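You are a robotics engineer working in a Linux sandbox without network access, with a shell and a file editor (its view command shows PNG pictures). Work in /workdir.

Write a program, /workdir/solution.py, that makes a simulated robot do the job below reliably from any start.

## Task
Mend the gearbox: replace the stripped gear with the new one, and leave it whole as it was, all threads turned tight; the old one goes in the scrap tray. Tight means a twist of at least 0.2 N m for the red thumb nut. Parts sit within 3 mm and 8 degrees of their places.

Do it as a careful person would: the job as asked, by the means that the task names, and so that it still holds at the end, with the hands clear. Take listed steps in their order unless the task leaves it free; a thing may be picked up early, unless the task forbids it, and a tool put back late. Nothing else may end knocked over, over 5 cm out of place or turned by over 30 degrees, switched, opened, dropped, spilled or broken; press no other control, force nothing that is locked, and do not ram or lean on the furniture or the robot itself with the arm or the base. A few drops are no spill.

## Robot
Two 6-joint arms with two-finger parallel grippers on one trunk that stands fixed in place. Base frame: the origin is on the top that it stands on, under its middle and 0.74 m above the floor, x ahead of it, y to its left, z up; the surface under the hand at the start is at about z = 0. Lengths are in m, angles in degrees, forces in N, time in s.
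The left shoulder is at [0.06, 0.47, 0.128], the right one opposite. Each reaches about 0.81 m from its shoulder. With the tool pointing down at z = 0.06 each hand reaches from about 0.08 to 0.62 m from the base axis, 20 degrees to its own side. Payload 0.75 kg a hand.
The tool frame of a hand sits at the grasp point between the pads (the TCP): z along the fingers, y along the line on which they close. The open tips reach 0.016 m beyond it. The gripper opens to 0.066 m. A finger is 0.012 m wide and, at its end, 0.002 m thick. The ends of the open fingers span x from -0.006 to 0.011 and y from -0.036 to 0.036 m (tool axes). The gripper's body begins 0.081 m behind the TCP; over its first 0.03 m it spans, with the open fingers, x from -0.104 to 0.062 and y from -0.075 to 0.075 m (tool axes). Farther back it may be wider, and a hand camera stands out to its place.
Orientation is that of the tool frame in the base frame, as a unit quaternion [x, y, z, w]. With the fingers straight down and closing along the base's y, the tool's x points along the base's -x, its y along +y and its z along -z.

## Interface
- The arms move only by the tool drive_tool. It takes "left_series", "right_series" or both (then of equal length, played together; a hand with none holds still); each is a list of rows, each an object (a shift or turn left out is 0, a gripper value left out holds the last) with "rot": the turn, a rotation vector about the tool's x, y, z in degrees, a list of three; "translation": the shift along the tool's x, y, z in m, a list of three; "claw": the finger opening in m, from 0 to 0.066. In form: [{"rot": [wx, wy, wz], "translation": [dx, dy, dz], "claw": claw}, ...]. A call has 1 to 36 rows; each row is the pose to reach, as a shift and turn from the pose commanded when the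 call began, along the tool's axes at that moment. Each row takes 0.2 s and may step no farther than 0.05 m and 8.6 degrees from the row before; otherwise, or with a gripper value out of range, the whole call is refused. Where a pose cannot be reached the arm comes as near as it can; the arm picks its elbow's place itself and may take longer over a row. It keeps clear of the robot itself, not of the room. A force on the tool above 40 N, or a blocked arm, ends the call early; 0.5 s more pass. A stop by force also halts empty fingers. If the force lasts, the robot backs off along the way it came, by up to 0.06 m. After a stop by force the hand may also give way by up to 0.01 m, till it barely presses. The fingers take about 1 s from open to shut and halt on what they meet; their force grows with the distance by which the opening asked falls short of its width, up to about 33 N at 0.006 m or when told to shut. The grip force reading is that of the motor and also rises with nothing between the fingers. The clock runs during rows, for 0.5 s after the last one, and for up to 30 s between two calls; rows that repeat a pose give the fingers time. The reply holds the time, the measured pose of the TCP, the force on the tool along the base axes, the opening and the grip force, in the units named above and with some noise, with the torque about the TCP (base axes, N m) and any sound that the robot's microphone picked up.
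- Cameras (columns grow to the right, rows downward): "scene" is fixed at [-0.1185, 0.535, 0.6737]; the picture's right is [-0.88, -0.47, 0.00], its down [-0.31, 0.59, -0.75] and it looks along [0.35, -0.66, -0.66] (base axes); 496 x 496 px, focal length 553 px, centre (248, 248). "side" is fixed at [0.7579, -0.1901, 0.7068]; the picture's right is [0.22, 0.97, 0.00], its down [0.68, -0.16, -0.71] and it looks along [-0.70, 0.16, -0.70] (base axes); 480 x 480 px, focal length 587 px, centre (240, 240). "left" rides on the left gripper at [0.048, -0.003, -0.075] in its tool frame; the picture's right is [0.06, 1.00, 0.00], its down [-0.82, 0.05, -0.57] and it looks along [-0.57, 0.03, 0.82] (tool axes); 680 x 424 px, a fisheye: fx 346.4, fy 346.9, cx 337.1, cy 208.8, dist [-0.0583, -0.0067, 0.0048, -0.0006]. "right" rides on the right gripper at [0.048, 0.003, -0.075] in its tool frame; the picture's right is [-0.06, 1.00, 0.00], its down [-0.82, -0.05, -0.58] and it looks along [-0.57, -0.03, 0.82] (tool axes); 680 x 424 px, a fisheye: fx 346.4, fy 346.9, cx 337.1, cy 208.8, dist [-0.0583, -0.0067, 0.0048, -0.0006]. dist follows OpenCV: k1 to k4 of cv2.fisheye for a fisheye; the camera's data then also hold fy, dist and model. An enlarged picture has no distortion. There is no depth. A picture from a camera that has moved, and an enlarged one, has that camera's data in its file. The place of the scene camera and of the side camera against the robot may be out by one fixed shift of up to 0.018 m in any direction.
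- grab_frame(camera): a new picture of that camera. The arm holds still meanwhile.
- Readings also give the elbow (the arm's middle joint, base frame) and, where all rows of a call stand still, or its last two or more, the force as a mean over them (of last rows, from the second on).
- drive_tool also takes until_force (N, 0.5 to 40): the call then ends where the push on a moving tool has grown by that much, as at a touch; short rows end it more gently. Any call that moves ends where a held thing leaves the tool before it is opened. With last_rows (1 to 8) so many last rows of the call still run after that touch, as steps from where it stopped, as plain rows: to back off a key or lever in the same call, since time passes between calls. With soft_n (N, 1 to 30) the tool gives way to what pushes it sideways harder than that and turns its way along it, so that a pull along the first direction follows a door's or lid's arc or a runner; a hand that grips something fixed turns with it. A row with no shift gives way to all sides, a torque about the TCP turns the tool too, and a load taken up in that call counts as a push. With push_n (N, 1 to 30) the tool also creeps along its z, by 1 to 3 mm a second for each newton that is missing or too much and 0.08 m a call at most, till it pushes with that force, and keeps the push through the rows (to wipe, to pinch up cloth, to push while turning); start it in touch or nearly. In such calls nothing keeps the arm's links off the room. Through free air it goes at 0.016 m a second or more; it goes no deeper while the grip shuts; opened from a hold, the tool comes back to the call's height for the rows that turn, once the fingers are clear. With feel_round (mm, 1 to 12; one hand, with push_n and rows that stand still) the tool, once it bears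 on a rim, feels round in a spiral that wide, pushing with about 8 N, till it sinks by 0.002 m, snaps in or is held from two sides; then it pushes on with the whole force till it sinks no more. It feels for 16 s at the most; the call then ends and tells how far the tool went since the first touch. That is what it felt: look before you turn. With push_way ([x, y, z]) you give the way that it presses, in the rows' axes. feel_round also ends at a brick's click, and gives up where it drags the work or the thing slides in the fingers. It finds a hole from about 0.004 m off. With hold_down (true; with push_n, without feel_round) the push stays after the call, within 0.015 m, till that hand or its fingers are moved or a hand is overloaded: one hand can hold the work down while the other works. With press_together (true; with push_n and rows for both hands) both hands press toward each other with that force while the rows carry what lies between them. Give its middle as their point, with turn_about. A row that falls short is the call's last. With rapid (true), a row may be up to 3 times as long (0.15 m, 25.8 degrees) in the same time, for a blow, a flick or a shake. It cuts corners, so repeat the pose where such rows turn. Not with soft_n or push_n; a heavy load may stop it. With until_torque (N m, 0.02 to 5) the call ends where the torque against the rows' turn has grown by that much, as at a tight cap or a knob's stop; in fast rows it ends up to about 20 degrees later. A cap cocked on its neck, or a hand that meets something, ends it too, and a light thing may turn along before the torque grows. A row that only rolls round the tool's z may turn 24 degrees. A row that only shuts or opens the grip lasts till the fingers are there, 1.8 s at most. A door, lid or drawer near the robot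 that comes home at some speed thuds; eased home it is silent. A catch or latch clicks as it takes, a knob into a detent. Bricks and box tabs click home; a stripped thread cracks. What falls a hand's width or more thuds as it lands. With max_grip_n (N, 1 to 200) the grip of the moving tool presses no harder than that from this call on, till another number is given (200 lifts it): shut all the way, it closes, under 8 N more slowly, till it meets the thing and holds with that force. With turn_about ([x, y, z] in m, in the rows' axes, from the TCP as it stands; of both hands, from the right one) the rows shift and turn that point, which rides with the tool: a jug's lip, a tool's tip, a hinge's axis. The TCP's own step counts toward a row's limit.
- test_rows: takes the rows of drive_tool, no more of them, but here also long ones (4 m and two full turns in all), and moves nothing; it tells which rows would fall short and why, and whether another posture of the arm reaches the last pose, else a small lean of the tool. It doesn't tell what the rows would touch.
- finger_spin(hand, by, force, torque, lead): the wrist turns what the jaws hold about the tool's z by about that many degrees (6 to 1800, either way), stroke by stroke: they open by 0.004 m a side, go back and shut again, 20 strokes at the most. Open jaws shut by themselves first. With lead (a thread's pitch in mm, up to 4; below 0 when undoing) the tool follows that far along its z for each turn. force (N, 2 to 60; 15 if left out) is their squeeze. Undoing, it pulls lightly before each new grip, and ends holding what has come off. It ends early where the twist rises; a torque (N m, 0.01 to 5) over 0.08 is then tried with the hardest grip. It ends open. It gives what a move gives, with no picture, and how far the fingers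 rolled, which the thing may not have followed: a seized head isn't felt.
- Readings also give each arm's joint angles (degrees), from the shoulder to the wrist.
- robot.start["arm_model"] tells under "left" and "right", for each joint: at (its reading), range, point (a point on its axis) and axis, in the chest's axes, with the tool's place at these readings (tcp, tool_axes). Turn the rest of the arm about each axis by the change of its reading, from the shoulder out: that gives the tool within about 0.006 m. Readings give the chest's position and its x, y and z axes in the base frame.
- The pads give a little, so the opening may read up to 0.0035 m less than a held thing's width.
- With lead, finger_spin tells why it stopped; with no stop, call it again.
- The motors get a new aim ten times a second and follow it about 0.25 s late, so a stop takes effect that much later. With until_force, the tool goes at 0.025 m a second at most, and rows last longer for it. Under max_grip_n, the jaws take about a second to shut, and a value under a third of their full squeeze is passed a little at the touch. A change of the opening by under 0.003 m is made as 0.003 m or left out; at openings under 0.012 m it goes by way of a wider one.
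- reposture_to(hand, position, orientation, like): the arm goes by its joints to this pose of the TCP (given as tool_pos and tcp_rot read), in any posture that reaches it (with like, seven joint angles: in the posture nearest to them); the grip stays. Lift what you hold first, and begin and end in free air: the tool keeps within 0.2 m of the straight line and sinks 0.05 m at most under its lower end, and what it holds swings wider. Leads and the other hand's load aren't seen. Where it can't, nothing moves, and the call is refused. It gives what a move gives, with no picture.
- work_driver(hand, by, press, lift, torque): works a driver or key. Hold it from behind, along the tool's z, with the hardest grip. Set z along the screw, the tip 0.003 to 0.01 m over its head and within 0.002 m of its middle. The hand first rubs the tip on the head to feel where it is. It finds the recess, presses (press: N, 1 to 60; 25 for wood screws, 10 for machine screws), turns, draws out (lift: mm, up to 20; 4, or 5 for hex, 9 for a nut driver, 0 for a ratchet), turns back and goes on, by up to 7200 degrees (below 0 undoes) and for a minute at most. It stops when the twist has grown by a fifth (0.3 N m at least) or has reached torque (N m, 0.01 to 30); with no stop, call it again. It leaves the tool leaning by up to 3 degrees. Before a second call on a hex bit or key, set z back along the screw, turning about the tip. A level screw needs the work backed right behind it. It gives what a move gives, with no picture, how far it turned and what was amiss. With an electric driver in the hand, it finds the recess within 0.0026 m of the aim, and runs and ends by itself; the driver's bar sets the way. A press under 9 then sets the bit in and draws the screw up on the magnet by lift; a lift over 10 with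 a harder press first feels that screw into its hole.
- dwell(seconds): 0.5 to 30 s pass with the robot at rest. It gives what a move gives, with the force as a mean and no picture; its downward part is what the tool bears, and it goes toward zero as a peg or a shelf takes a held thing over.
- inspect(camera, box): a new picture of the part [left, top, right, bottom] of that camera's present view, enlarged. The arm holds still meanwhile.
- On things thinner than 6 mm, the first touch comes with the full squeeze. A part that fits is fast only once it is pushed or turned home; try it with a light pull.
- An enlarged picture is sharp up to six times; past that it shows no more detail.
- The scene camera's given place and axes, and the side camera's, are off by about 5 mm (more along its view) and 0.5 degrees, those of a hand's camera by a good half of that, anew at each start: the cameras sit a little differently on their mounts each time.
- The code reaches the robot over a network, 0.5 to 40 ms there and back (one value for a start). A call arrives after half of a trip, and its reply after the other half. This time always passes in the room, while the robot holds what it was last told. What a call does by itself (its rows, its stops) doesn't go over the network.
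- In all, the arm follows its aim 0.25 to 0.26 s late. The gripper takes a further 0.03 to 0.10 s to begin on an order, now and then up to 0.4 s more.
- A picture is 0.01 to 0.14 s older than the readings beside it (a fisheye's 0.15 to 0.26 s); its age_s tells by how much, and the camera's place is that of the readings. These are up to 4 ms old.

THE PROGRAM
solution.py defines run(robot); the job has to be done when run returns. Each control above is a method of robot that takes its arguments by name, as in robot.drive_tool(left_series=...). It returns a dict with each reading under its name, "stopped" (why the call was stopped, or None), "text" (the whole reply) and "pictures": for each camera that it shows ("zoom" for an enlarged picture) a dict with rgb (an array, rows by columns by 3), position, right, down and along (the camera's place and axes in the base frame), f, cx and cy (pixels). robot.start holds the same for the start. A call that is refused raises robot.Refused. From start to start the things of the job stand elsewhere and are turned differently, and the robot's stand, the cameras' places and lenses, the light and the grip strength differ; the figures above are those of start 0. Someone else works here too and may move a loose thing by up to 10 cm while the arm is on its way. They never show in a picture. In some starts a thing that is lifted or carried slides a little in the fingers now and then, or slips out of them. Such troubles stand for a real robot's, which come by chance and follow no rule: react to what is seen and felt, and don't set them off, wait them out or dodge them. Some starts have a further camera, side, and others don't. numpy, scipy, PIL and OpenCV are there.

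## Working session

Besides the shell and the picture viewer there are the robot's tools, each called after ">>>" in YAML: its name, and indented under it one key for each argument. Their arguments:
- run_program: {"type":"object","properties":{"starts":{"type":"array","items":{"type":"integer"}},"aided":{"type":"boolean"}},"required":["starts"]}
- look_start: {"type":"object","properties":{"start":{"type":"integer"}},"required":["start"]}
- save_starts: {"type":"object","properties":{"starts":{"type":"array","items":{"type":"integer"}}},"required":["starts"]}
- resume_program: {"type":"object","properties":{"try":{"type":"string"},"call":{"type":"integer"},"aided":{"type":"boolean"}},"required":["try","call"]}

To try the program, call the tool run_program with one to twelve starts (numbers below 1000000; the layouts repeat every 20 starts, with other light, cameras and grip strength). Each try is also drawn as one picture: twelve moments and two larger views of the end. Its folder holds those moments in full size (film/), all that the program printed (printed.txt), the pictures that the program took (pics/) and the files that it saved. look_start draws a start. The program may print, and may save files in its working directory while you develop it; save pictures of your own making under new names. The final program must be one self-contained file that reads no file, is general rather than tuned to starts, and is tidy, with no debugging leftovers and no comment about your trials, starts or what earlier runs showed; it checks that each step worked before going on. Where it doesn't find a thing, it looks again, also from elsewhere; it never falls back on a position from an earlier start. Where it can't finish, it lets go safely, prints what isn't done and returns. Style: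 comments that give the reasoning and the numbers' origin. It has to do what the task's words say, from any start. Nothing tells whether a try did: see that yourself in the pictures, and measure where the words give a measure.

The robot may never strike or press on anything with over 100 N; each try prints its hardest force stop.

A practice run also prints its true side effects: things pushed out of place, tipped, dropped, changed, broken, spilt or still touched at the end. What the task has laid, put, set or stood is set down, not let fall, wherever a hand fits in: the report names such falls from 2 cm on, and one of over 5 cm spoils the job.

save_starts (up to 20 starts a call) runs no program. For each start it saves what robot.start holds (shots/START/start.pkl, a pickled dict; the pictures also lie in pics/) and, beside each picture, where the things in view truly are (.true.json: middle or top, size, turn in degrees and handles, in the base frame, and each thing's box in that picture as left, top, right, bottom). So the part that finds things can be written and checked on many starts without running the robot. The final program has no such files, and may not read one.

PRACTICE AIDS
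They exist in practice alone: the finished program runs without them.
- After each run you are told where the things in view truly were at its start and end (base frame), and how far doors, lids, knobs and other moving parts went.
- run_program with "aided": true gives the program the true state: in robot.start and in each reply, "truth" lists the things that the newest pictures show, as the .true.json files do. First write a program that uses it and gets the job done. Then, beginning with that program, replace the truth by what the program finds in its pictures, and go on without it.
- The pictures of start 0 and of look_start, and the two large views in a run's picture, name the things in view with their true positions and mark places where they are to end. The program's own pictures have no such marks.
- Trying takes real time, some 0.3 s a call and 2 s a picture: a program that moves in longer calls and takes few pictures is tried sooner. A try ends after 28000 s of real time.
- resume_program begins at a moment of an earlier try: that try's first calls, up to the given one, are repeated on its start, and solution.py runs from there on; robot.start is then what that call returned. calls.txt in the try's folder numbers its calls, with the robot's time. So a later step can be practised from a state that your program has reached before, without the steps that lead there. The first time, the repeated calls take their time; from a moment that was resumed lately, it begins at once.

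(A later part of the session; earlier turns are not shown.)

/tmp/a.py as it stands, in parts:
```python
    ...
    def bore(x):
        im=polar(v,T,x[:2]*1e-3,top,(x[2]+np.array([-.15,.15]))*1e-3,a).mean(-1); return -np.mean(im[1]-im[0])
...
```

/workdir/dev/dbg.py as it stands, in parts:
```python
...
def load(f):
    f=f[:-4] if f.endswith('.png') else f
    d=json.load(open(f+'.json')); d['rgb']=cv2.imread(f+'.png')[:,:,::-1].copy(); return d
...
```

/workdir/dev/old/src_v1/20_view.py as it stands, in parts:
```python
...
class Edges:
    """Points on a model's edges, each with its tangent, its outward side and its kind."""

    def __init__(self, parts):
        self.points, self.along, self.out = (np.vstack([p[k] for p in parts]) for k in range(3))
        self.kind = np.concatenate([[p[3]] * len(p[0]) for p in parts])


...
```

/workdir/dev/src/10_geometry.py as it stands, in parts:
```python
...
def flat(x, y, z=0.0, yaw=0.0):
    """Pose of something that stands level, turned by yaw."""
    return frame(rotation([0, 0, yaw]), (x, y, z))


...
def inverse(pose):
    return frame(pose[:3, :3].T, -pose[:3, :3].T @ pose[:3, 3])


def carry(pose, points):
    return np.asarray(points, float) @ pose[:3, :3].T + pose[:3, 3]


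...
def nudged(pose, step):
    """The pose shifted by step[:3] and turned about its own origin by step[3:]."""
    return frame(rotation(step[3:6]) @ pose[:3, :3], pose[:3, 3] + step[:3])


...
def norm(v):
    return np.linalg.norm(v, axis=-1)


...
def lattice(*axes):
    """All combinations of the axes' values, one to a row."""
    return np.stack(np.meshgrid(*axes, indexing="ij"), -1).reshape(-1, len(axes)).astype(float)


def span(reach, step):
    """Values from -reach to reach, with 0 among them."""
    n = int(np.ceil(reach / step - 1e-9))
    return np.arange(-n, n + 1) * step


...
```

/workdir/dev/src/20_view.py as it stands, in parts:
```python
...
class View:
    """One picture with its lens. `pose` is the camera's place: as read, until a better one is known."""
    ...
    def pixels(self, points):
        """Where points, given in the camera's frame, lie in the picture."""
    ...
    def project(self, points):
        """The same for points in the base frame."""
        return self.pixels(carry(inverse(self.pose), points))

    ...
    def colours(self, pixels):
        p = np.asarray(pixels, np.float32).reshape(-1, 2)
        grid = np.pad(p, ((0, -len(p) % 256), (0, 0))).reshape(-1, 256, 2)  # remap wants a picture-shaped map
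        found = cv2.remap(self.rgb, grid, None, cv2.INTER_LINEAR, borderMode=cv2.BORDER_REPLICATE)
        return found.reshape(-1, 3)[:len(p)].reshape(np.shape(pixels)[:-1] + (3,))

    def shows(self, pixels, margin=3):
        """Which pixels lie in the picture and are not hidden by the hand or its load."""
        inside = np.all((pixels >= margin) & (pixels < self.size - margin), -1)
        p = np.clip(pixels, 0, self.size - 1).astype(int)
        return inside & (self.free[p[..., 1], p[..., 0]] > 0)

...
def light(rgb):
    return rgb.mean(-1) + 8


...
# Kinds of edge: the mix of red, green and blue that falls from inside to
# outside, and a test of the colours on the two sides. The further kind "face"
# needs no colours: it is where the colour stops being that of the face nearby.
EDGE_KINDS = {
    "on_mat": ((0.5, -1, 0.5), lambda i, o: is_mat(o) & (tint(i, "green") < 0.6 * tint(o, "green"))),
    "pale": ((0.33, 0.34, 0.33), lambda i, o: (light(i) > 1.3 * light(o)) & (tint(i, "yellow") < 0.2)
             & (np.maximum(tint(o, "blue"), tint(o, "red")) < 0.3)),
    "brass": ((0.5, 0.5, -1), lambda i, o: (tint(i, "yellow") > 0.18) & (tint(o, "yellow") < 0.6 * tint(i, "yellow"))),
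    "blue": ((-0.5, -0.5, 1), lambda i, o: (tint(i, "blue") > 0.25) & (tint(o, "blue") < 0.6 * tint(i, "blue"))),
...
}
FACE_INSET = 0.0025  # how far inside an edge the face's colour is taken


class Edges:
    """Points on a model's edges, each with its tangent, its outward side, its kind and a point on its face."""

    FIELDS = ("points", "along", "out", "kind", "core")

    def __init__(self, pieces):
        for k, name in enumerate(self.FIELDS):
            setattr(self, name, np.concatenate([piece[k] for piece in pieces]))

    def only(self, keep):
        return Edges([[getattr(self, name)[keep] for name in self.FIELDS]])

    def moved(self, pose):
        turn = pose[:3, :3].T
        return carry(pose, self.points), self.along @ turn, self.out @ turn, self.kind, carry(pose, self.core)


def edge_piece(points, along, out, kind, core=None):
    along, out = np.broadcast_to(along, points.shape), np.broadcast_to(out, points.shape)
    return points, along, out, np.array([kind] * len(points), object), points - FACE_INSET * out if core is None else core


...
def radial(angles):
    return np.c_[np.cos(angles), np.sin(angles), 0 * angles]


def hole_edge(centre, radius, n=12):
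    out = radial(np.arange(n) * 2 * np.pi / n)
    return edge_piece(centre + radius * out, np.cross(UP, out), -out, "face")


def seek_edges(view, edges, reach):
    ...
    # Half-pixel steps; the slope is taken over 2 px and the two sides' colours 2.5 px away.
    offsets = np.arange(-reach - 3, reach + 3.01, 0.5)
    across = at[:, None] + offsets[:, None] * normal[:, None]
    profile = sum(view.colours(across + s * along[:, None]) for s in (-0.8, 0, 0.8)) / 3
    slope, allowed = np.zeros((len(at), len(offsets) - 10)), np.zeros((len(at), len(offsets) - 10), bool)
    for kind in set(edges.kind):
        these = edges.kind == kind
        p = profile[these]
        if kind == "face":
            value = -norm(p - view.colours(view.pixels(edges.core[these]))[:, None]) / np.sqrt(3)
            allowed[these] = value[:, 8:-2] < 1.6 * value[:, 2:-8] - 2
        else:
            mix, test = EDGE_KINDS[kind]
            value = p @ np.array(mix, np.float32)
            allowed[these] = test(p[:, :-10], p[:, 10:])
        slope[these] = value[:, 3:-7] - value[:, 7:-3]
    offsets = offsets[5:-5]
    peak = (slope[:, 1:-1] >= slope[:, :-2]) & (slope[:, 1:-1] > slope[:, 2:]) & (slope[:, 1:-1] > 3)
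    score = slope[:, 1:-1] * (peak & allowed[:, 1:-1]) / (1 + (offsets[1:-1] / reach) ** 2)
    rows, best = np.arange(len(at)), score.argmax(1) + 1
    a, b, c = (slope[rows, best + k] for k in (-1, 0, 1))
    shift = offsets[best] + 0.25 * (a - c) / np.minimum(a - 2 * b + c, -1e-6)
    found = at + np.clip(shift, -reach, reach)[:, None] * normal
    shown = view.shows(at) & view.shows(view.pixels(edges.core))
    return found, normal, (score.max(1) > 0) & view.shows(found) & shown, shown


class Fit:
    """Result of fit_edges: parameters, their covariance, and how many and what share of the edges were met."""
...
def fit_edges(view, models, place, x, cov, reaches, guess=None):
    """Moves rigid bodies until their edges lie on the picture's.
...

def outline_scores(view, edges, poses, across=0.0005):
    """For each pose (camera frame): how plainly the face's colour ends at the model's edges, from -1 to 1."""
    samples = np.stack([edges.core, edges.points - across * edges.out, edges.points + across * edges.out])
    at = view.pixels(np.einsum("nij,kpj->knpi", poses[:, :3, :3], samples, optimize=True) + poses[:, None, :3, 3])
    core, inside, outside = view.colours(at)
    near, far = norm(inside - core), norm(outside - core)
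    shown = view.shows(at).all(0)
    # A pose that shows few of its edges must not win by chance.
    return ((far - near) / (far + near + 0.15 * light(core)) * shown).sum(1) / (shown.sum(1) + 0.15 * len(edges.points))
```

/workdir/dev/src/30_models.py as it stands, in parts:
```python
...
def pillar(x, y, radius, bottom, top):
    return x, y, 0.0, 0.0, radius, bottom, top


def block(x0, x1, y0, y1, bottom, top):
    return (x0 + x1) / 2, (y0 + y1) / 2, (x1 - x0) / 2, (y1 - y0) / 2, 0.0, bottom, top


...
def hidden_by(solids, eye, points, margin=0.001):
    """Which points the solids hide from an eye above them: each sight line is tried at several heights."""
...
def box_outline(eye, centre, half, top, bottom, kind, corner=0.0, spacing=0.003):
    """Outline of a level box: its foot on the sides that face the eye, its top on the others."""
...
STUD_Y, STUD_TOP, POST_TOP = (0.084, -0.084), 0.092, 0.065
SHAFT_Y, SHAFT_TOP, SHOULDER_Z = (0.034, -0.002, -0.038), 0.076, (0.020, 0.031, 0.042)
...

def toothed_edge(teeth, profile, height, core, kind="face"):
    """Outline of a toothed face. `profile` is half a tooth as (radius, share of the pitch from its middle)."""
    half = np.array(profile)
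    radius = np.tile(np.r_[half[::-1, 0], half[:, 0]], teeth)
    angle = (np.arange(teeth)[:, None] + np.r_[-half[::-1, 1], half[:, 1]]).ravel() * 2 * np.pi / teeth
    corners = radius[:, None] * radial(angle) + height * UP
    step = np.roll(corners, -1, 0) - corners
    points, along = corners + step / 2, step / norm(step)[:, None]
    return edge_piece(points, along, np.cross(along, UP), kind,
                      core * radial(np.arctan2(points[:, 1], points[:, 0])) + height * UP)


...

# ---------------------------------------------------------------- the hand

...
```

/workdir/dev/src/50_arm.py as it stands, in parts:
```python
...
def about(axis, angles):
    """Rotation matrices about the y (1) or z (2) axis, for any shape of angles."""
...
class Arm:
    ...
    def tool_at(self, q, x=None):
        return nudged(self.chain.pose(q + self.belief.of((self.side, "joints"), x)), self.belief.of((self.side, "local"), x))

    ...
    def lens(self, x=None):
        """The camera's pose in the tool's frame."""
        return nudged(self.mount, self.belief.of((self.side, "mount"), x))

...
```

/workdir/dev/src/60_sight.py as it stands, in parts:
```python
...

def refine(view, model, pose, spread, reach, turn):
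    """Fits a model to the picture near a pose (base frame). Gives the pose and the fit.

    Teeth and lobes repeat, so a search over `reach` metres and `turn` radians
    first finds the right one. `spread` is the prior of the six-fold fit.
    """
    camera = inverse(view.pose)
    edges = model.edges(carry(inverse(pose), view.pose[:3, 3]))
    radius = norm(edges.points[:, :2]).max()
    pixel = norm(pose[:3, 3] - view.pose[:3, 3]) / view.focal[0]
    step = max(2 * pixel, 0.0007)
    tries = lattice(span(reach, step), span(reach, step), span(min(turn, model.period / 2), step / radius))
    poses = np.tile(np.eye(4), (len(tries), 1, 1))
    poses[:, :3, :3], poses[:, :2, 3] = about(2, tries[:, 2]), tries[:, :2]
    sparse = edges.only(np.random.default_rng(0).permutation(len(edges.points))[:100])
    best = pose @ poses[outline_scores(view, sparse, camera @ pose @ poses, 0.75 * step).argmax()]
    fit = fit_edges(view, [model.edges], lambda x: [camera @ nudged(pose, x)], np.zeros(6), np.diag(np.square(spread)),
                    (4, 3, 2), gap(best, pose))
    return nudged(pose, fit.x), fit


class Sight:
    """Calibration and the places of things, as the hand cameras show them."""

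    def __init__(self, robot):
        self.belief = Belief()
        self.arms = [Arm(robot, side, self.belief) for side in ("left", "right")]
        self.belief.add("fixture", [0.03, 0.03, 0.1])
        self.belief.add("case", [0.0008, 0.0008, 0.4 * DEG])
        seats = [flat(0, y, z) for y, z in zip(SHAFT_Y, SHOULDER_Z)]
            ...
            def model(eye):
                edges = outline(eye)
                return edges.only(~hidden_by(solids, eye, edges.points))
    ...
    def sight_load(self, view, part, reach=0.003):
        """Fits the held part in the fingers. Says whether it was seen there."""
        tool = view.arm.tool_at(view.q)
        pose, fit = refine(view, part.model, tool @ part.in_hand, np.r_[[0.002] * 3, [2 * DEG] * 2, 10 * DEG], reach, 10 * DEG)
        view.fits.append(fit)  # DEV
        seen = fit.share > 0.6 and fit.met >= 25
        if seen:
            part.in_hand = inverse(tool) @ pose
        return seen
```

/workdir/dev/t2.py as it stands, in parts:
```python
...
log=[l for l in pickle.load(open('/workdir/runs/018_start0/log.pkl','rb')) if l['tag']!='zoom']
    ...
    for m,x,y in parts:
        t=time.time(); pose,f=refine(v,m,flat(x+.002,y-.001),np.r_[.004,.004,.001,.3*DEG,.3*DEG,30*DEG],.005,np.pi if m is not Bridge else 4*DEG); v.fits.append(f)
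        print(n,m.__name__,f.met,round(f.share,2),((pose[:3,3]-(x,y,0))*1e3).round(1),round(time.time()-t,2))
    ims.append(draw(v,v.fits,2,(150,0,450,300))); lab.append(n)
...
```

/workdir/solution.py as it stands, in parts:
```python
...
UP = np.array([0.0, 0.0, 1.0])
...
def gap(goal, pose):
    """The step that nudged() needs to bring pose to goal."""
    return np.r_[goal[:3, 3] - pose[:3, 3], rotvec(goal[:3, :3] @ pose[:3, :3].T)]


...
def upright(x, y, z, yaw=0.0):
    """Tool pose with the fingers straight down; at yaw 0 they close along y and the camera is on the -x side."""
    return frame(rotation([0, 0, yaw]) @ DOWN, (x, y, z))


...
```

View /tmp/m.png

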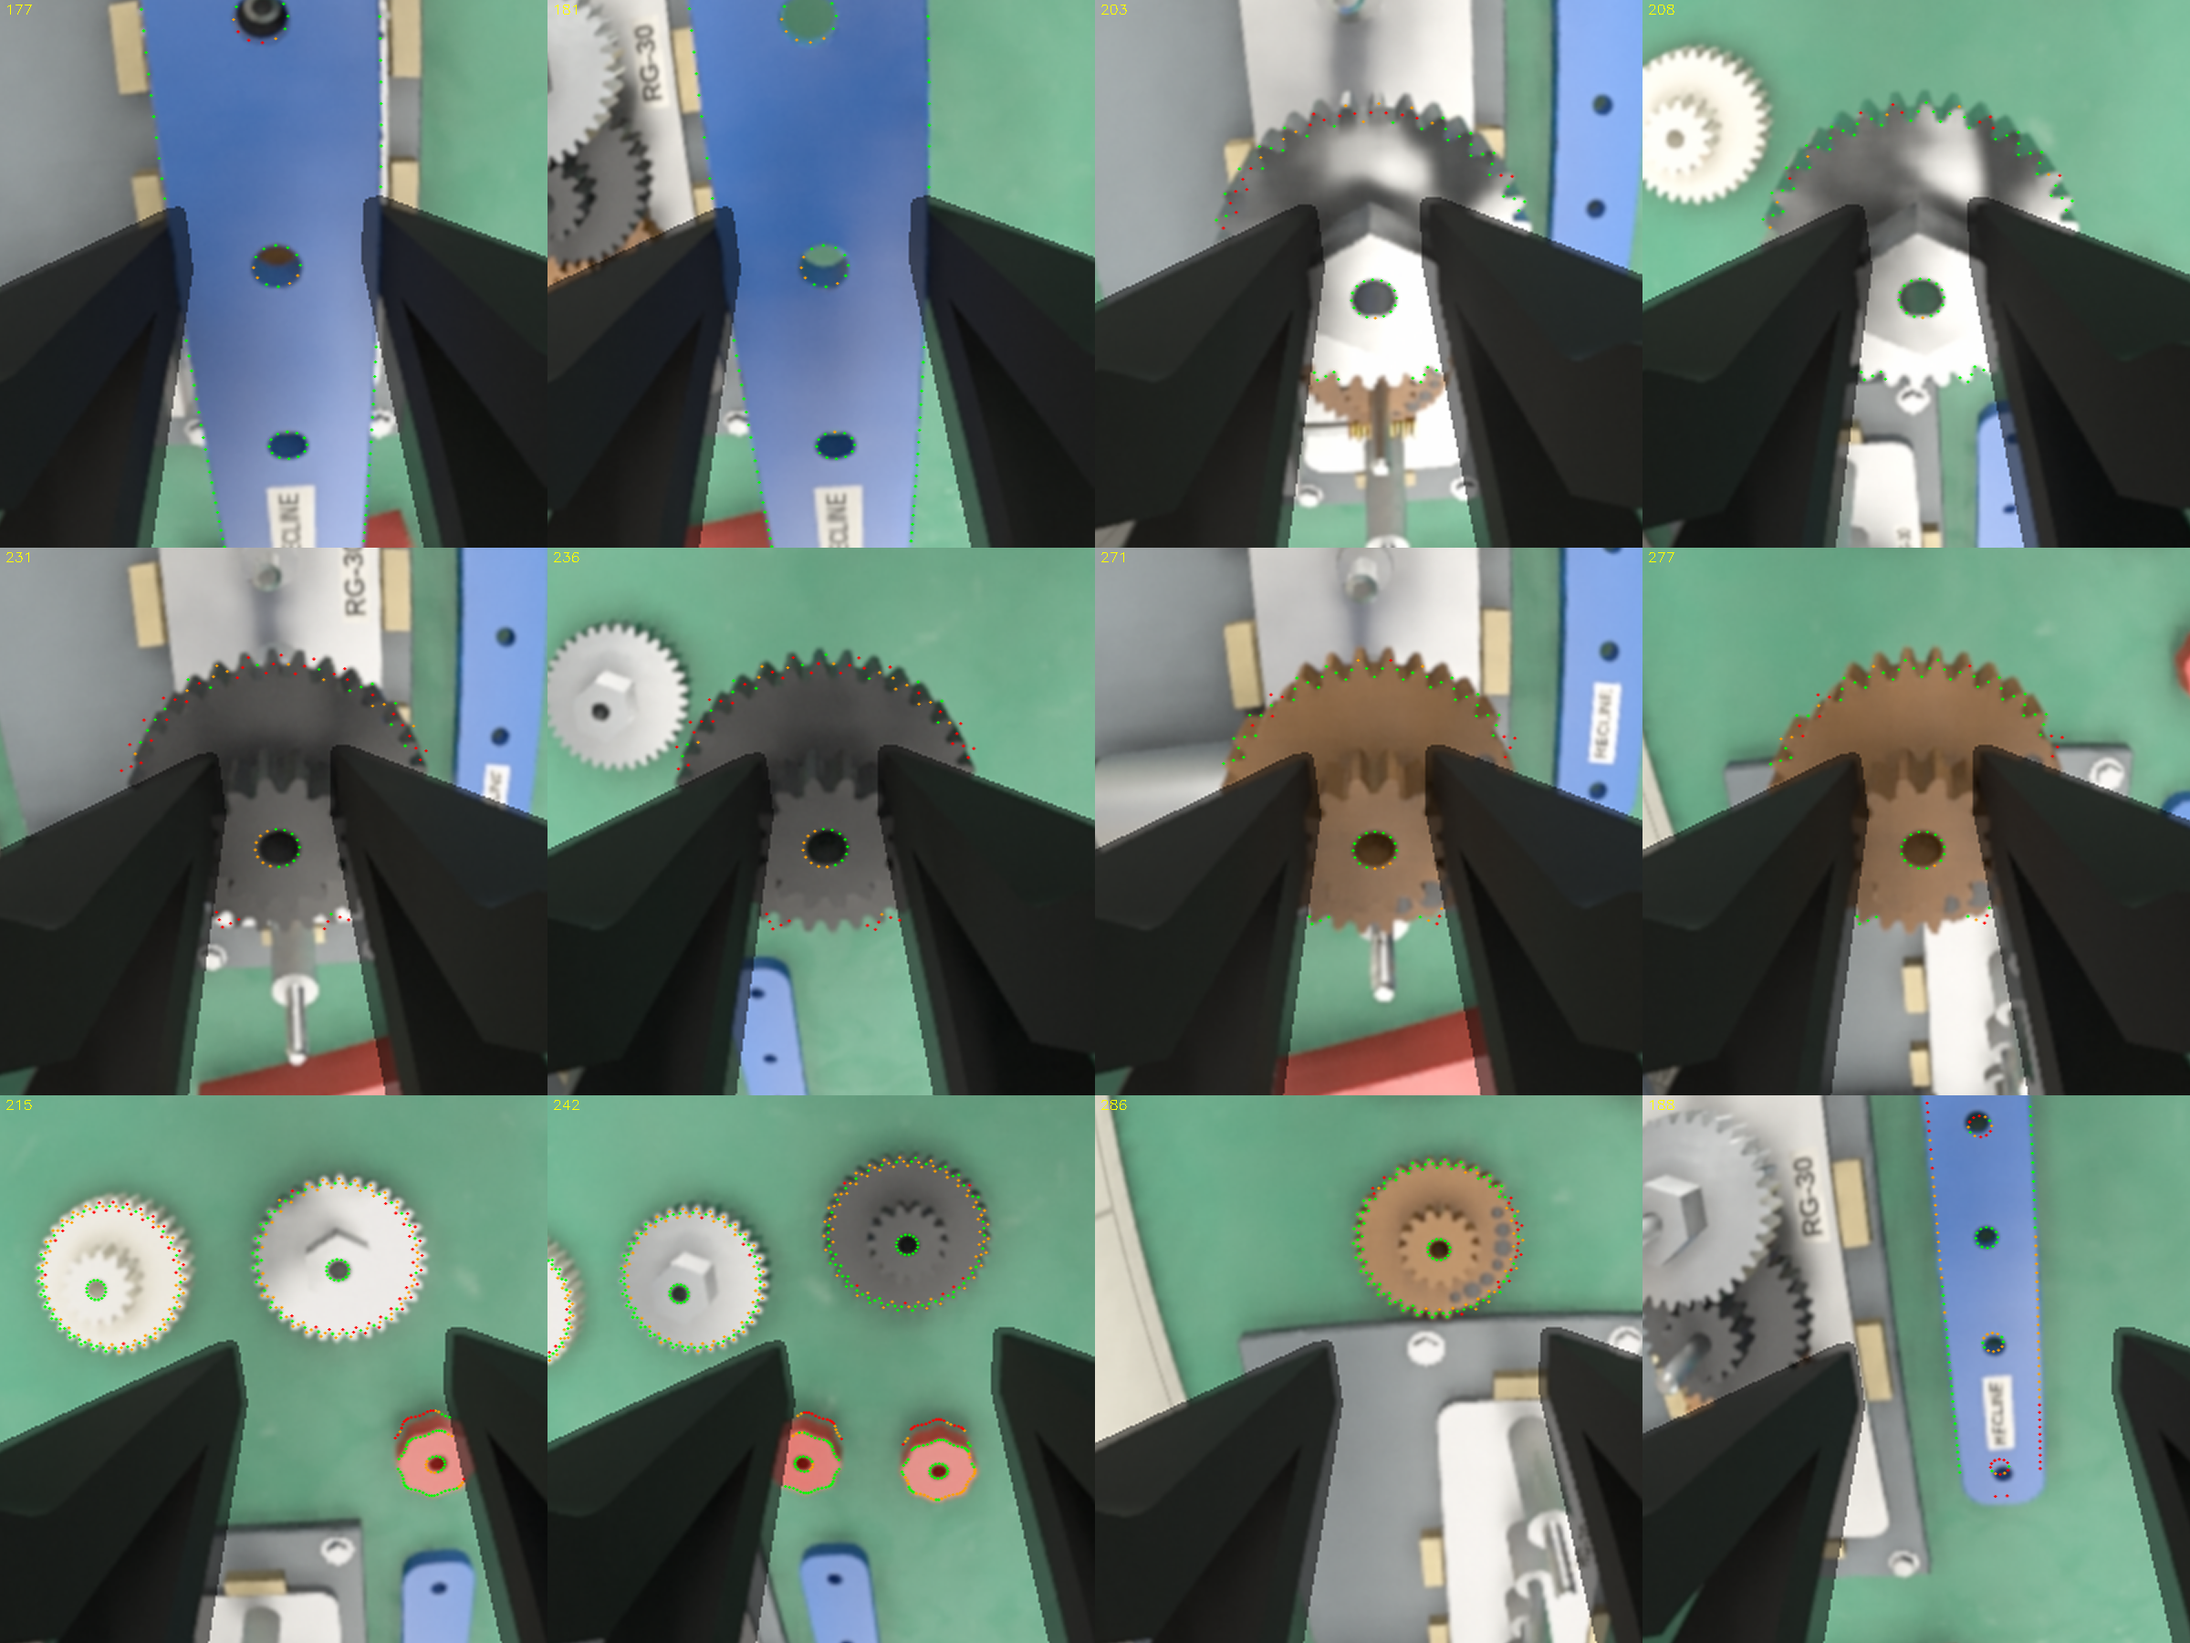

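```bash
cd /workdir/dev; python - <<'E'
s=open('src/30_models.py').read()
a=s.index("def toothed_edge"); b=s.index("# ---------------------------------------------------------------- the hand")
s=s[:a]+'''class Wheel:
    """A toothed or lobed disc with a bore. `profile` is half a tooth: (radius, share of the pitch from its middle)."""

    def __init__(self, teeth, profile, thickness, solids, **sizes):
        self.__dict__.update(sizes)
        self.period, self.thickness, self.solids, self.height = 2 * np.pi / teeth, thickness, solids, solids[-1][-1]
        self.plan = solids[:1]
        radius, share = np.array(profile).T
        self.radii = np.tile(np.r_[radius[::-1], radius], teeth)
        self.angles = (np.arange(teeth)[:, None] + np.r_[-share[::-1], share]).ravel() * self.period
        corners = self.radii[:, None] * radial(self.angles)
        step = np.roll(corners, -1, 0) - corners
        along = step / norm(step)[:, None]
        self.rim = Edges([edge_piece(corners + step / 2, along, np.cross(along, UP), "any")])

    def edges(self, eye):
        """The upper rim and the bore, and the lower rim where the sight line passes the teeth."""
        probe = self.rim.points + 0.0003 * self.rim.out
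        sight = probe + np.linspace(0, self.thickness / eye[2], 8)[:, None, None] * (eye - probe)
        rim = np.interp(np.arctan2(sight[..., 1], sight[..., 0]), self.angles, self.radii, period=2 * np.pi)
        foot = self.rim.only((norm(sight[..., :2]) > rim).all(0) & (np.sum((eye - probe) * self.rim.out, 1) > 0.1 * eye[2]))
        edges = Edges([foot.moved(np.eye(4)), self.rim.moved(flat(0, 0, self.thickness)), hole_edge(self.height * UP, 0.0034, 24)])
        return edges.only(~hidden_by(self.solids[1:], eye, edges.points)) if self.solids[1:] else edges


# `across` is the width where the fingers take it, `tip_height` how high their
# ends stay over its underside, and `grip_height` the middle of what they touch.
# A gear is taken by its pinion or hexagon hub, which no neighbour covers.
GEAR = Wheel(34, [(0.0265, 0.125), (0.0237, 0.37)], 0.010, [pillar(0, 0, 0.0265, 0, 0.010), pillar(0, 0, 0.012, 0.010, 0.022)],
             across=0.019, tip_height=0.0118, grip_height=0.017)
NUT = Wheel(8, [(0.0139, 0.04), (0.0139, 0.13), (0.0132, 0.27), (0.0127, 0.42)], 0.015, [pillar(0, 0, 0.014, 0, 0.015)],
            across=0.026, tip_height=0.0025, grip_height=0.009)


class Bridge:
    """The bearing bridge, along y. Its label lies toward +y, and its holes fit that way only."""
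    period, height, thickness, across, tip_height, grip_height = 2 * np.pi, 0.009, 0.009, 0.030, 0.0, 0.0045
    solids = plan = [(0, 0, 0.005, 0.088, 0.010, 0, 0.009)]
    label = np.array([0, 0.059, 0.009])
    holes = [hole_edge(np.array([0, y, 0.009]), 0.0034) for y in STUD_Y + SHAFT_Y]

    def edges(self, eye):
        return Edges(box_outline(eye, (0, 0), (0.015, 0.098), 0.0085, 0.0005, "blue", 0.010) + self.holes)


class Tray:
    period, height, thickness, floor = np.pi, 0.030, 0.030, 0.004
    plan = [block(-0.065, 0.065, -0.055, 0.055, 0, 0.03)]
    solids = [block(x, x + 0.006, -0.055, 0.055, 0, 0.03) for x in (-0.065, 0.059)] \\
        + [block(-0.065, 0.065, y, y + 0.006, 0, 0.03) for y in (-0.055, 0.049)]

    def edges(self, eye):
        return Edges(box_outline(eye, (0, 0), (0.065, 0.055), 0.030, 0.0, "red", 0.004, 0.004))


BRIDGE, TRAY = Bridge(), Tray()


'''+s[b:]
open('src/30_models.py','w').write(s)

s=open('src/20_view.py').read()
s=s.replace('''The further kind "face"
# needs no colours: it is where the colour stops being that of the face nearby.''','''The further kind "any"
# takes whatever change of colour it meets.''')
s=s.replace('''FACE_INSET = 0.0025  # how far inside an edge the face's colour is taken\n''','')
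s=s.replace('''its outward side, its kind and a point on its face."""''','''its outward side and its kind."""''')
s=s.replace('''"kind", "core")''','''"kind")''')
s=s.replace(", self.kind, carry(pose, self.core)",", self.kind")
s=s.replace("def edge_piece(points, along, out, kind, core=None):","def edge_piece(points, along, out, kind):")
s=s.replace(", points - FACE_INSET * out if core is None else core","")
s=s.replace('-out, "face")','-out, "any")')
a=s.index('        if kind == "face":'); b=s.index("    offsets = offsets[5:-5]")
s=s[:a]+'''        change = p[:, 3:-7] - p[:, 7:-3]
        if kind == "any":
            slope[these], allowed[these] = norm(change) / np.sqrt(3), True
        else:
            mix, test = EDGE_KINDS[kind]
            slope[these], allowed[these] = change @ np.array(mix, np.float32), test(p[:, :-10], p[:, 10:])
'''+s[b:]
s=s.replace("shown = view.shows(at) & view.shows(view.pixels(edges.core))","shown = view.shows(at)")
a=s.index("def outline_scores")
s=s[:a]+'''def outline_scores(view, edges, poses, across):
    """For each pose (camera frame): how plainly the colour changes across the model's edges, from 0 to 1."""
    samples = np.stack([edges.points - across * edges.out, edges.points + across * edges.out])
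    at = view.pixels(np.einsum("nij,kpj->knpi", poses[:, :3, :3], samples, optimize=True) + poses[:, None, :3, 3])
    inside, outside = view.colours(at)
    change, shown = norm(inside - outside), view.shows(at).all(0)
    # A pose that shows few of its edges must not win by chance.
    return (change / (change + 0.3 * light(inside + outside)) * shown).sum(1) / (shown.sum(1) + 0.15 * len(edges.points))
'''
open('src/20_view.py','w').write(s)
s=open('src/60_sight.py').read()
for a,b in(("Gear,","GEAR,"),("Bridge,","BRIDGE,"),("Nut,","NUT,"),("Tray,","TRAY,")): s=s.replace(a,b)
s=s.replace("""    sparse = edges.only(np.random.default_rng(0).permutation(len(edges.points))[:100])
""","""    shown = np.flatnonzero(view.shows(view.project(carry(pose, edges.points))))
    if len(shown) < 20:
        return pose, Fit(np.zeros(6), None)
    sparse = edges.only(np.random.default_rng(0).permutation(shown)[:150])
""")
open('src/60_sight.py','w').write(s)
s=open('t2.py').read()
for a,b in(("Gear","GEAR"),("Bridge","BRIDGE"),("Nut","NUT"),("m.__name__","m.period"),(".004,.004,.001",".004,.004,.005"),("flat(x+.002,y-.001)","flat(x+.002,y-.001,.005)")): s=s.replace(a,b)
open('t2.py','w').write(s)
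E
python t2.py | tail -20
```

```text
177 True 110 0.89 [ 1.  -0.1 16. ] [-0.1  0.1] [ 0.2  0.2  0.3  4.5 27.3  1.6] 0.52
181 True 111 0.9 [ 1.  -0.  15.9] [-0.2 -0.1] [ 0.2  0.2  0.3  4.3 27.   1.4] 0.35
203 True 113 0.91 [-1.9 -0.1 27.6] [0.1 0.1] [ 0.2  0.2  0.3  8.1 12.4  4.9] 0.07
208 True 117 0.94 [-1.8 -0.2 27.6] [0.3 0.4] [ 0.2  0.2  0.3  8.7 11.2  4.9] 0.06
231 False 41 0.33 [-4.   0.  27.4] [-0.  0.] [ 0.3  0.4  0.6 14.  15.7  7.9] 0.06
236 True 95 0.77 [-4.4 -0.  31. ] [ 0.5 -0.3] [ 0.2  0.2  0.6 15.4 15.3  6.1] 0.06
271 True 95 0.75 [-3.8  0.1 30. ] [-0.5 -0.2] [ 0.2  0.2  0.4 10.4 13.2  5.4] 0.06
277 True 95 0.75 [-3.7  0.  30.1] [-0.7 -0.2] [ 0.2  0.3  0.4  9.  13.5  5. ] 0.06
215 0.18479956785822313 152 0.87 [-4.4 -1.9  9.1] 0.05
215 0.18479956785822313 177 0.95 [-4.2 -2.   8. ] 0.03
215 0.7853981633974483 69 0.77 [-3.1 -0.1  6.4] 0.04
242 0.18479956785822313 177 0.95 [-3.1 -1.4  7.3] 0.03
242 0.18479956785822313 165 0.86 [-2.4 -1.6  6.9] 0.03
242 0.18479956785822313 157 0.89 [-3.  -0.2  7. ] 0.04
242 0.7853981633974483 67 0.81 [-1.7 -0.1  6.4] 0.02
242 0.7853981633974483 90 0.79 [-2.4  0.9  6.8] 0.03
286 0.18479956785822313 144 0.83 [-3.7 -2.5  3.3] 0.05
286 0.7853981633974483 93 0.82 [-2.4 -2.   4.5] 0.04
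286 0.7853981633974483 100 0.86 [-1.4 -1.3  5.5] 0.03
188 6.283185307179586 137 1.0 [-1.4 -2.1  7.9] 0.07
```

View /tmp/m.png

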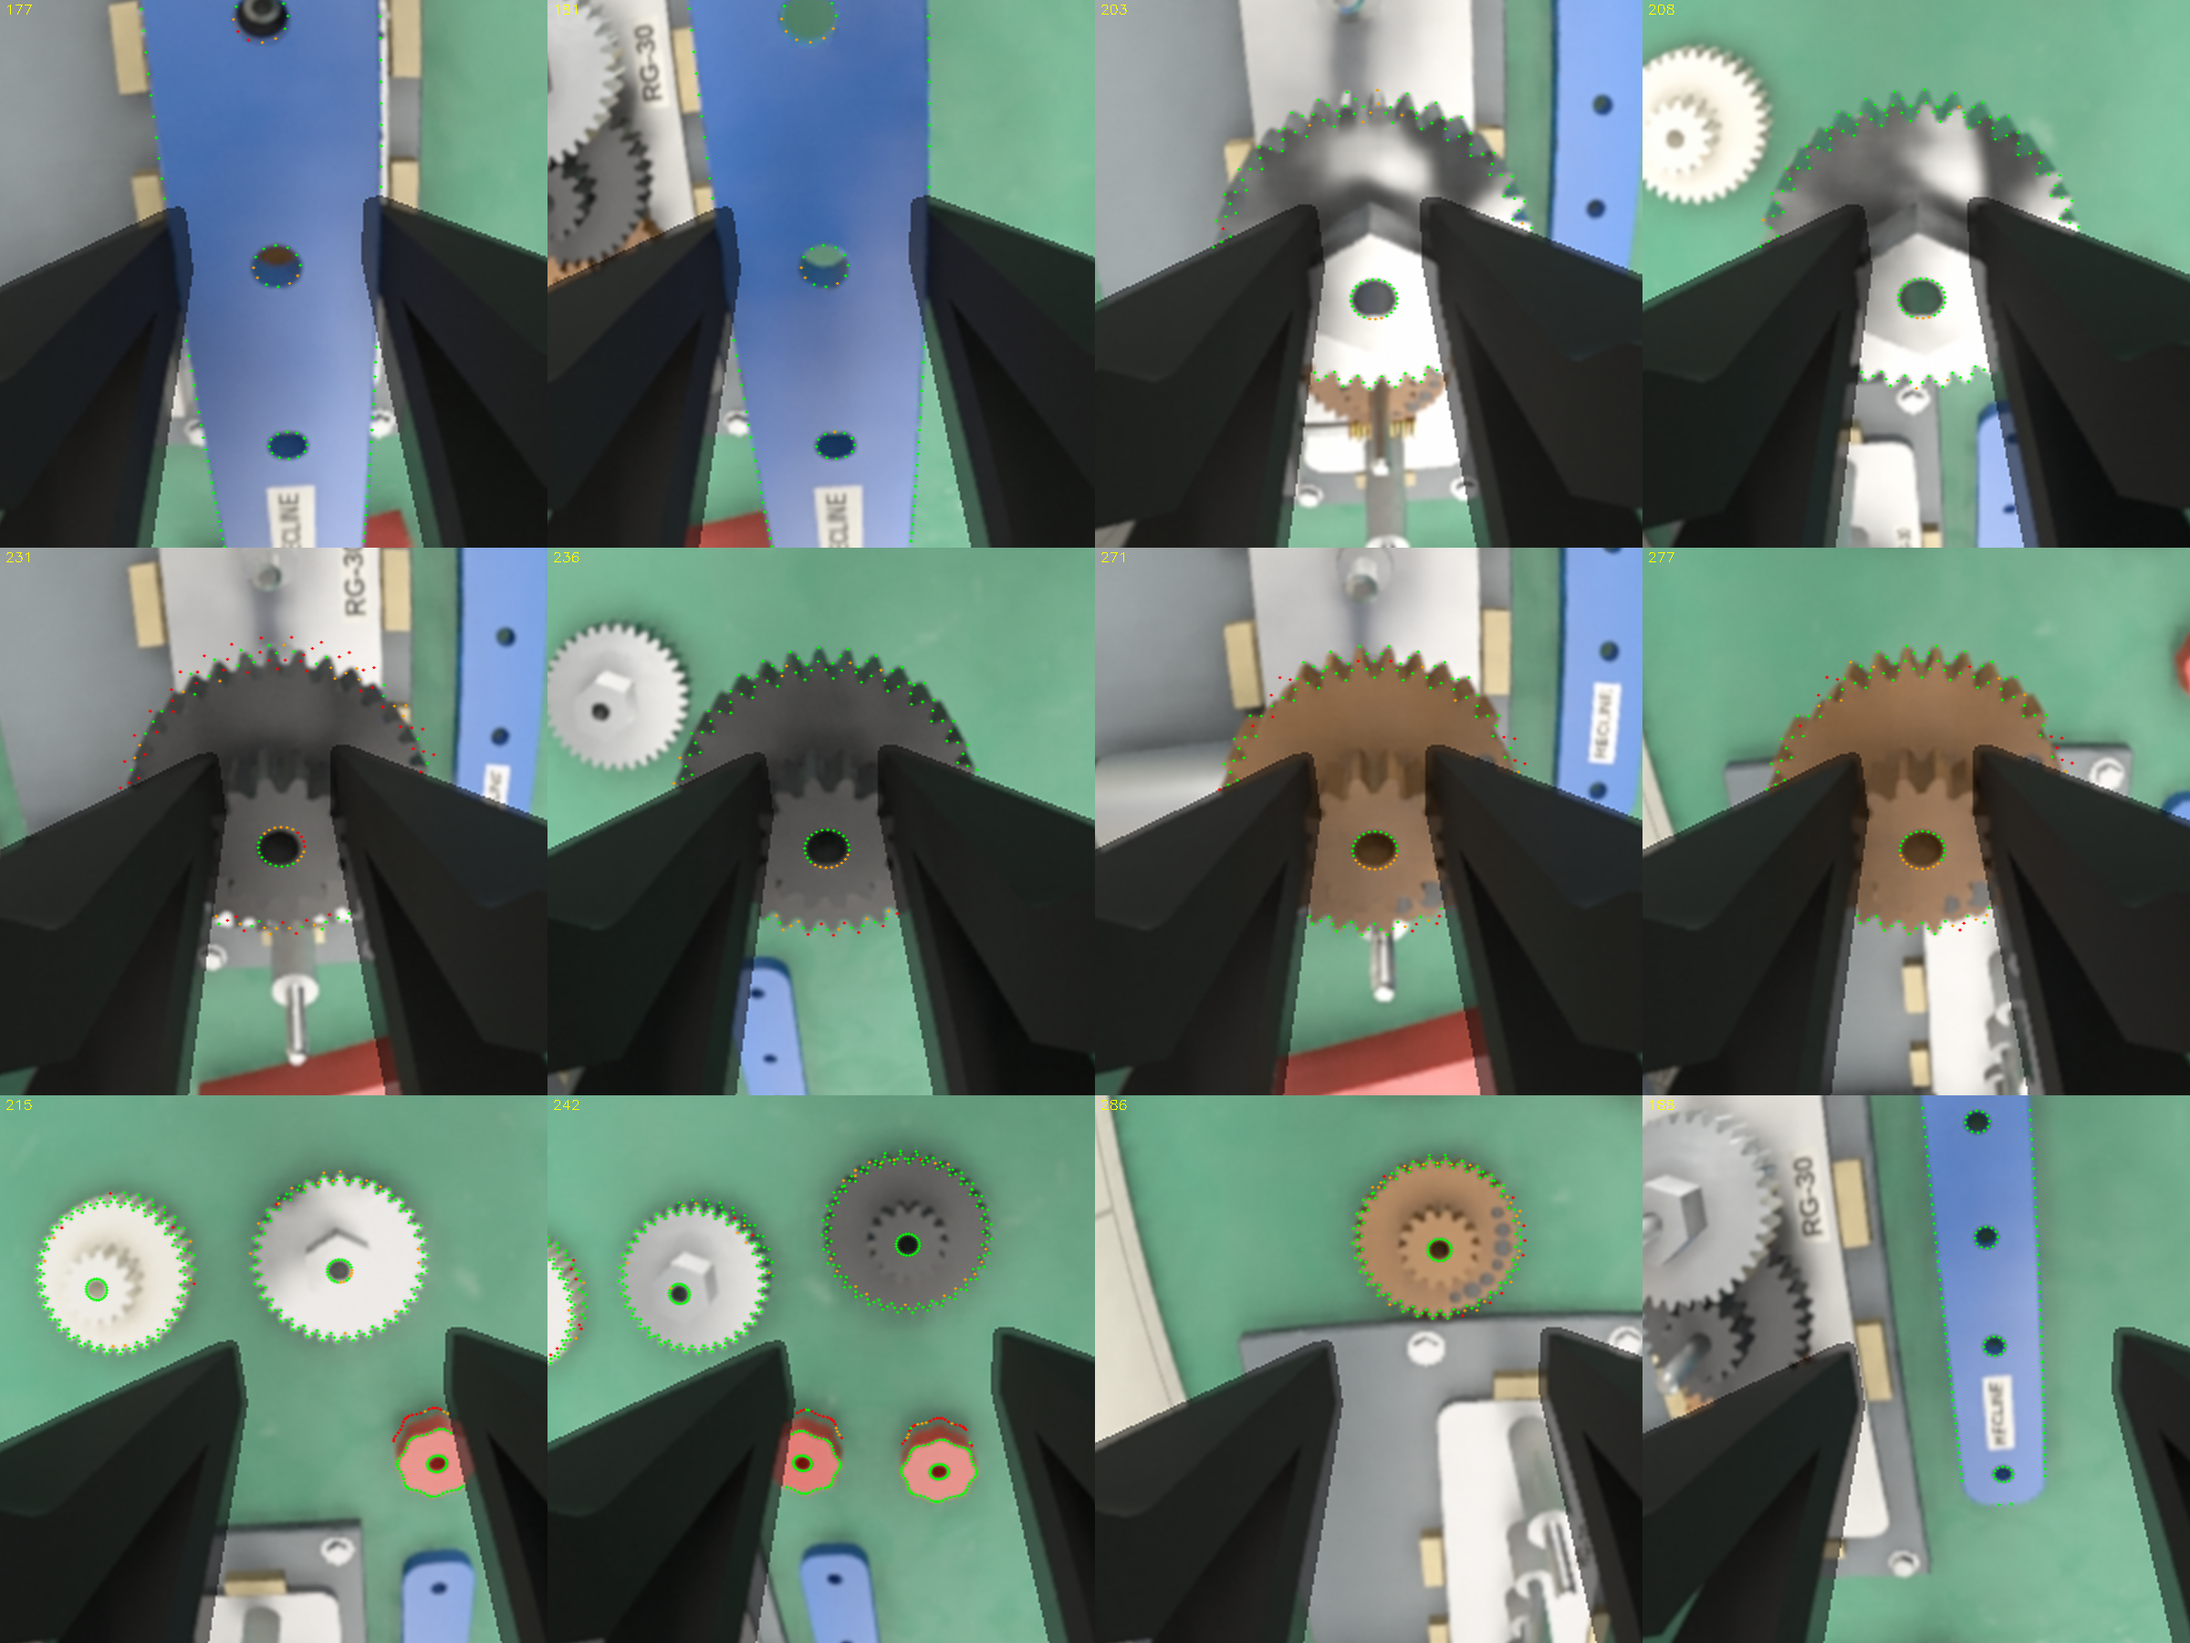

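```bash
cd /workdir/dev; python - <<'E'
s=open('src/60_sight.py').read()
a=s.index("def refine"); b=s.index("class Sight")
s=s[:a]+'''def refine(view, model, pose, spread, reach, rise, turn):
    """Fits a model to the picture near a pose (base frame). Gives the pose and the fit.

    Teeth and lobes repeat, so a search first finds the right one: `reach`
    sideways, `rise` along the line of sight and `turn` about the upright.
    The fit, with the prior `spread`, starts from the best few finds.
    """
    camera, eye = inverse(view.pose), carry(inverse(pose), view.pose[:3, 3])
    edges = model.edges(eye)
    shown = np.flatnonzero(view.shows(view.project(carry(pose, edges.points))))
    if len(shown) < 20:
        return pose, Fit(np.zeros(6), None)
    sparse = edges.only(np.random.default_rng(0).permutation(shown)[:120])
    radius, step = norm(sparse.points[:, :2]).max(), max(2.5 * norm(eye) / view.focal[0], 0.0007)
    tries = lattice(span(reach, step), span(reach, step), span(rise, step * norm(eye) / radius),
                    span(min(turn, model.period / 2 - step / radius / 2), step / radius))
    poses = np.tile(np.eye(4), (len(tries), 1, 1))
    poses[:, :3, :3] = about(2, tries[:, 3])
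    poses[:, :3, 3] = tries[:, :3] + tries[:, 2:3] * np.r_[eye[:2] / eye[2], 0]
    poses = pose @ poses
    scores = np.concatenate([outline_scores(view, sparse, camera @ poses[k:k + 2000], 0.6 * step) for k in range(0, len(poses), 2000)])
    fits = [fit_edges(view, [model.edges], lambda x: [camera @ nudged(pose, x)], np.zeros(6), np.diag(np.square(spread)),
                      (4, 3, 2), gap(poses[k], pose)) for k in np.argsort(-scores)[:3]]
    fit = max(fits, key=lambda f: f.met)
    return nudged(pose, fit.x), fit


'''+s[b:]
s=s.replace("reach, 10 * DEG)","reach, reach, 0.25 * reach / (0.006 if part.model is not BRIDGE else 0.03))")
open('src/60_sight.py','w').write(s)
s=open('t2.py').read()
s=s.replace(",.005,np.pi",",.005,.003,np.pi")
open('t2.py','w').write(s)
E
python t2.py | tail -20
cat >> t2.py <<'E'
print('zooms')
import copy
for l in pickle.load(open('/workdir/runs/019_start0/log.pkl','rb')):
    if l['name'][0]=='b': continue
    v=View(l['pic']); rel=inverse(l['read'])@v.pose; v.pose=a.tool_at(l['q'])@a.lens()@rel
    m=NUT if l['name']=='nut' else GEAR
    pose,f=refine(v,m,flat(l['p'][0]+.249,l['p'][1]-.053),np.r_[.004,.004,.003,.1*DEG,.1*DEG,30*DEG],.008,0,np.pi)
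    e=m.edges(carry(inverse(pose),v.pose[:3,3])); isb=norm(e.points[:,:2])<.005
    cam=inverse(v.pose)
    f=fit_edges(v,[lambda eye:e.only(~isb)],lambda x:[cam@nudged(pose,x)],np.zeros(6),np.diag(np.square(np.r_[.004,.004,.003,.1*DEG,.1*DEG,30*DEG])),(12,6,4)); pose=nudged(pose,f.x)
    def pl(x):
        T=np.diag([1+x[3],1+x[3],1,1.]); T[2,3]=x[2]; T[:2,3]=x[:2]; return [cam@pose@T]
    g=fit_edges(v,[lambda eye:e.only(isb)],pl,np.zeros(4),np.diag([.0001,.0001,.002,.2])**2,(14,8,4))
    eye=carry(inverse(pose),v.pose[:3,3])
    print(l['name'],round(f.share,2),(pose[:3,3]*1e3).round(1),'bore',(g.x[:3]*1e3).round(2),round(3.4*(1+g.x[3]),2),round(g.share,2),'view',round(np.degrees(np.arctan2(norm(eye[:2]),eye[2]))))
E
python t2.py | sed -n '/zooms/,$p'
```

```text
177 True 110 0.89 [ 1.  -0.1 16. ] [-0.1  0.1] [ 0.2  0.2  0.3  4.5 27.3  1.6] 0.97
181 True 111 0.9 [ 1.  -0.  15.9] [-0.2 -0.1] [ 0.2  0.2  0.3  4.3 26.9  1.4] 0.95
203 True 113 0.91 [-1.9 -0.1 27.6] [0.1 0.1] [ 0.2  0.2  0.3  8.1 12.4  4.9] 0.19
208 True 117 0.94 [-1.8 -0.2 27.6] [0.3 0.4] [ 0.2  0.2  0.3  8.6 11.2  4.8] 0.19
231 True 101 0.81 [-4.4 -0.1 31.6] [-0.5 -0. ] [ 0.2  0.3  0.4  8.9 13.4  5.3] 0.18
236 True 113 0.91 [-4.3 -0.  31.4] [-0.4 -0.2] [ 0.2  0.2  0.4  9.  13.4  4.6] 0.18
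271 True 95 0.75 [-3.8  0.  30. ] [-0.4 -0.2] [ 0.2  0.2  0.4 10.3 13.1  5.4] 0.18
277 True 96 0.76 [-3.7 -0.  30.1] [-0.7  0.1] [ 0.2  0.3  0.4  9.2 13.7  5.1] 0.2
215 0.18479956785822313 152 0.87 [-4.4 -1.9  9.1] 0.07
215 0.18479956785822313 178 0.95 [-4.1 -2.   8. ] 0.06
215 0.7853981633974483 70 0.77 [-3.1 -0.1  6.5] 0.05
242 0.18479956785822313 178 0.95 [-3.1 -1.4  7.3] 0.07
242 0.18479956785822313 167 0.87 [-2.4 -1.6  6.9] 0.04
242 0.18479956785822313 157 0.89 [-3.  -0.2  7. ] 0.07
242 0.7853981633974483 67 0.8 [-1.7  0.   6.3] 0.04
242 0.7853981633974483 90 0.78 [-2.4  1.   6.7] 0.05
286 0.18479956785822313 149 0.86 [-3.6 -2.4  3. ] 0.07
286 0.7853981633974483 93 0.82 [-2.3 -2.   4.6] 0.08
286 0.7853981633974483 101 0.87 [-1.4 -1.3  5.5] 0.05
188 6.283185307179586 137 1.0 [-1.4 -2.1  7.9] 0.19
zooms
new 1.0 [ 277.7 -285.8    0.3] bore [ 0.01 -0.01  0.09] 3.18 1.0 view 2
new 0.98 [ 278.  -285.5    0.5] bore [ 0.01 -0.   -0.26] 3.22 1.0 view 24
mid 1.0 [ 134.  -290.4    0. ] bore [ 0.01 -0.01  0.28] 3.39 0.75 view 2
mid 0.99 [ 134.5 -290.4   -0. ] bore [-0.01  0.    0.17] 3.37 0.96 view 24
out 0.95 [ 205.4 -282.2   -0. ] bore [0.01 0.   0.07] 3.4 0.88 view 1
out 0.92 [ 205.8 -282.3    0.6] bore [ 0.01 -0.   -0.02] 3.39 0.96 view 24
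old 0.63 [ 275.3 -208.5   -0.2] bore [ 0.   -0.   -0.02] 3.2 1.0 view 1
old 0.73 [ 275.1 -208.6   -0.2] bore [ 0.01 -0.   -0.18] 3.22 1.0 view 21
nut 0.86 [ 176.6 -210.9    0.9] bore [ 0.01 -0.02  0.23] 3.29 0.96 view 1
nut 0.7 [ 176.5 -211.5    1.2] bore [0.03 0.01 0.61] 3.43 0.88 view 23
```

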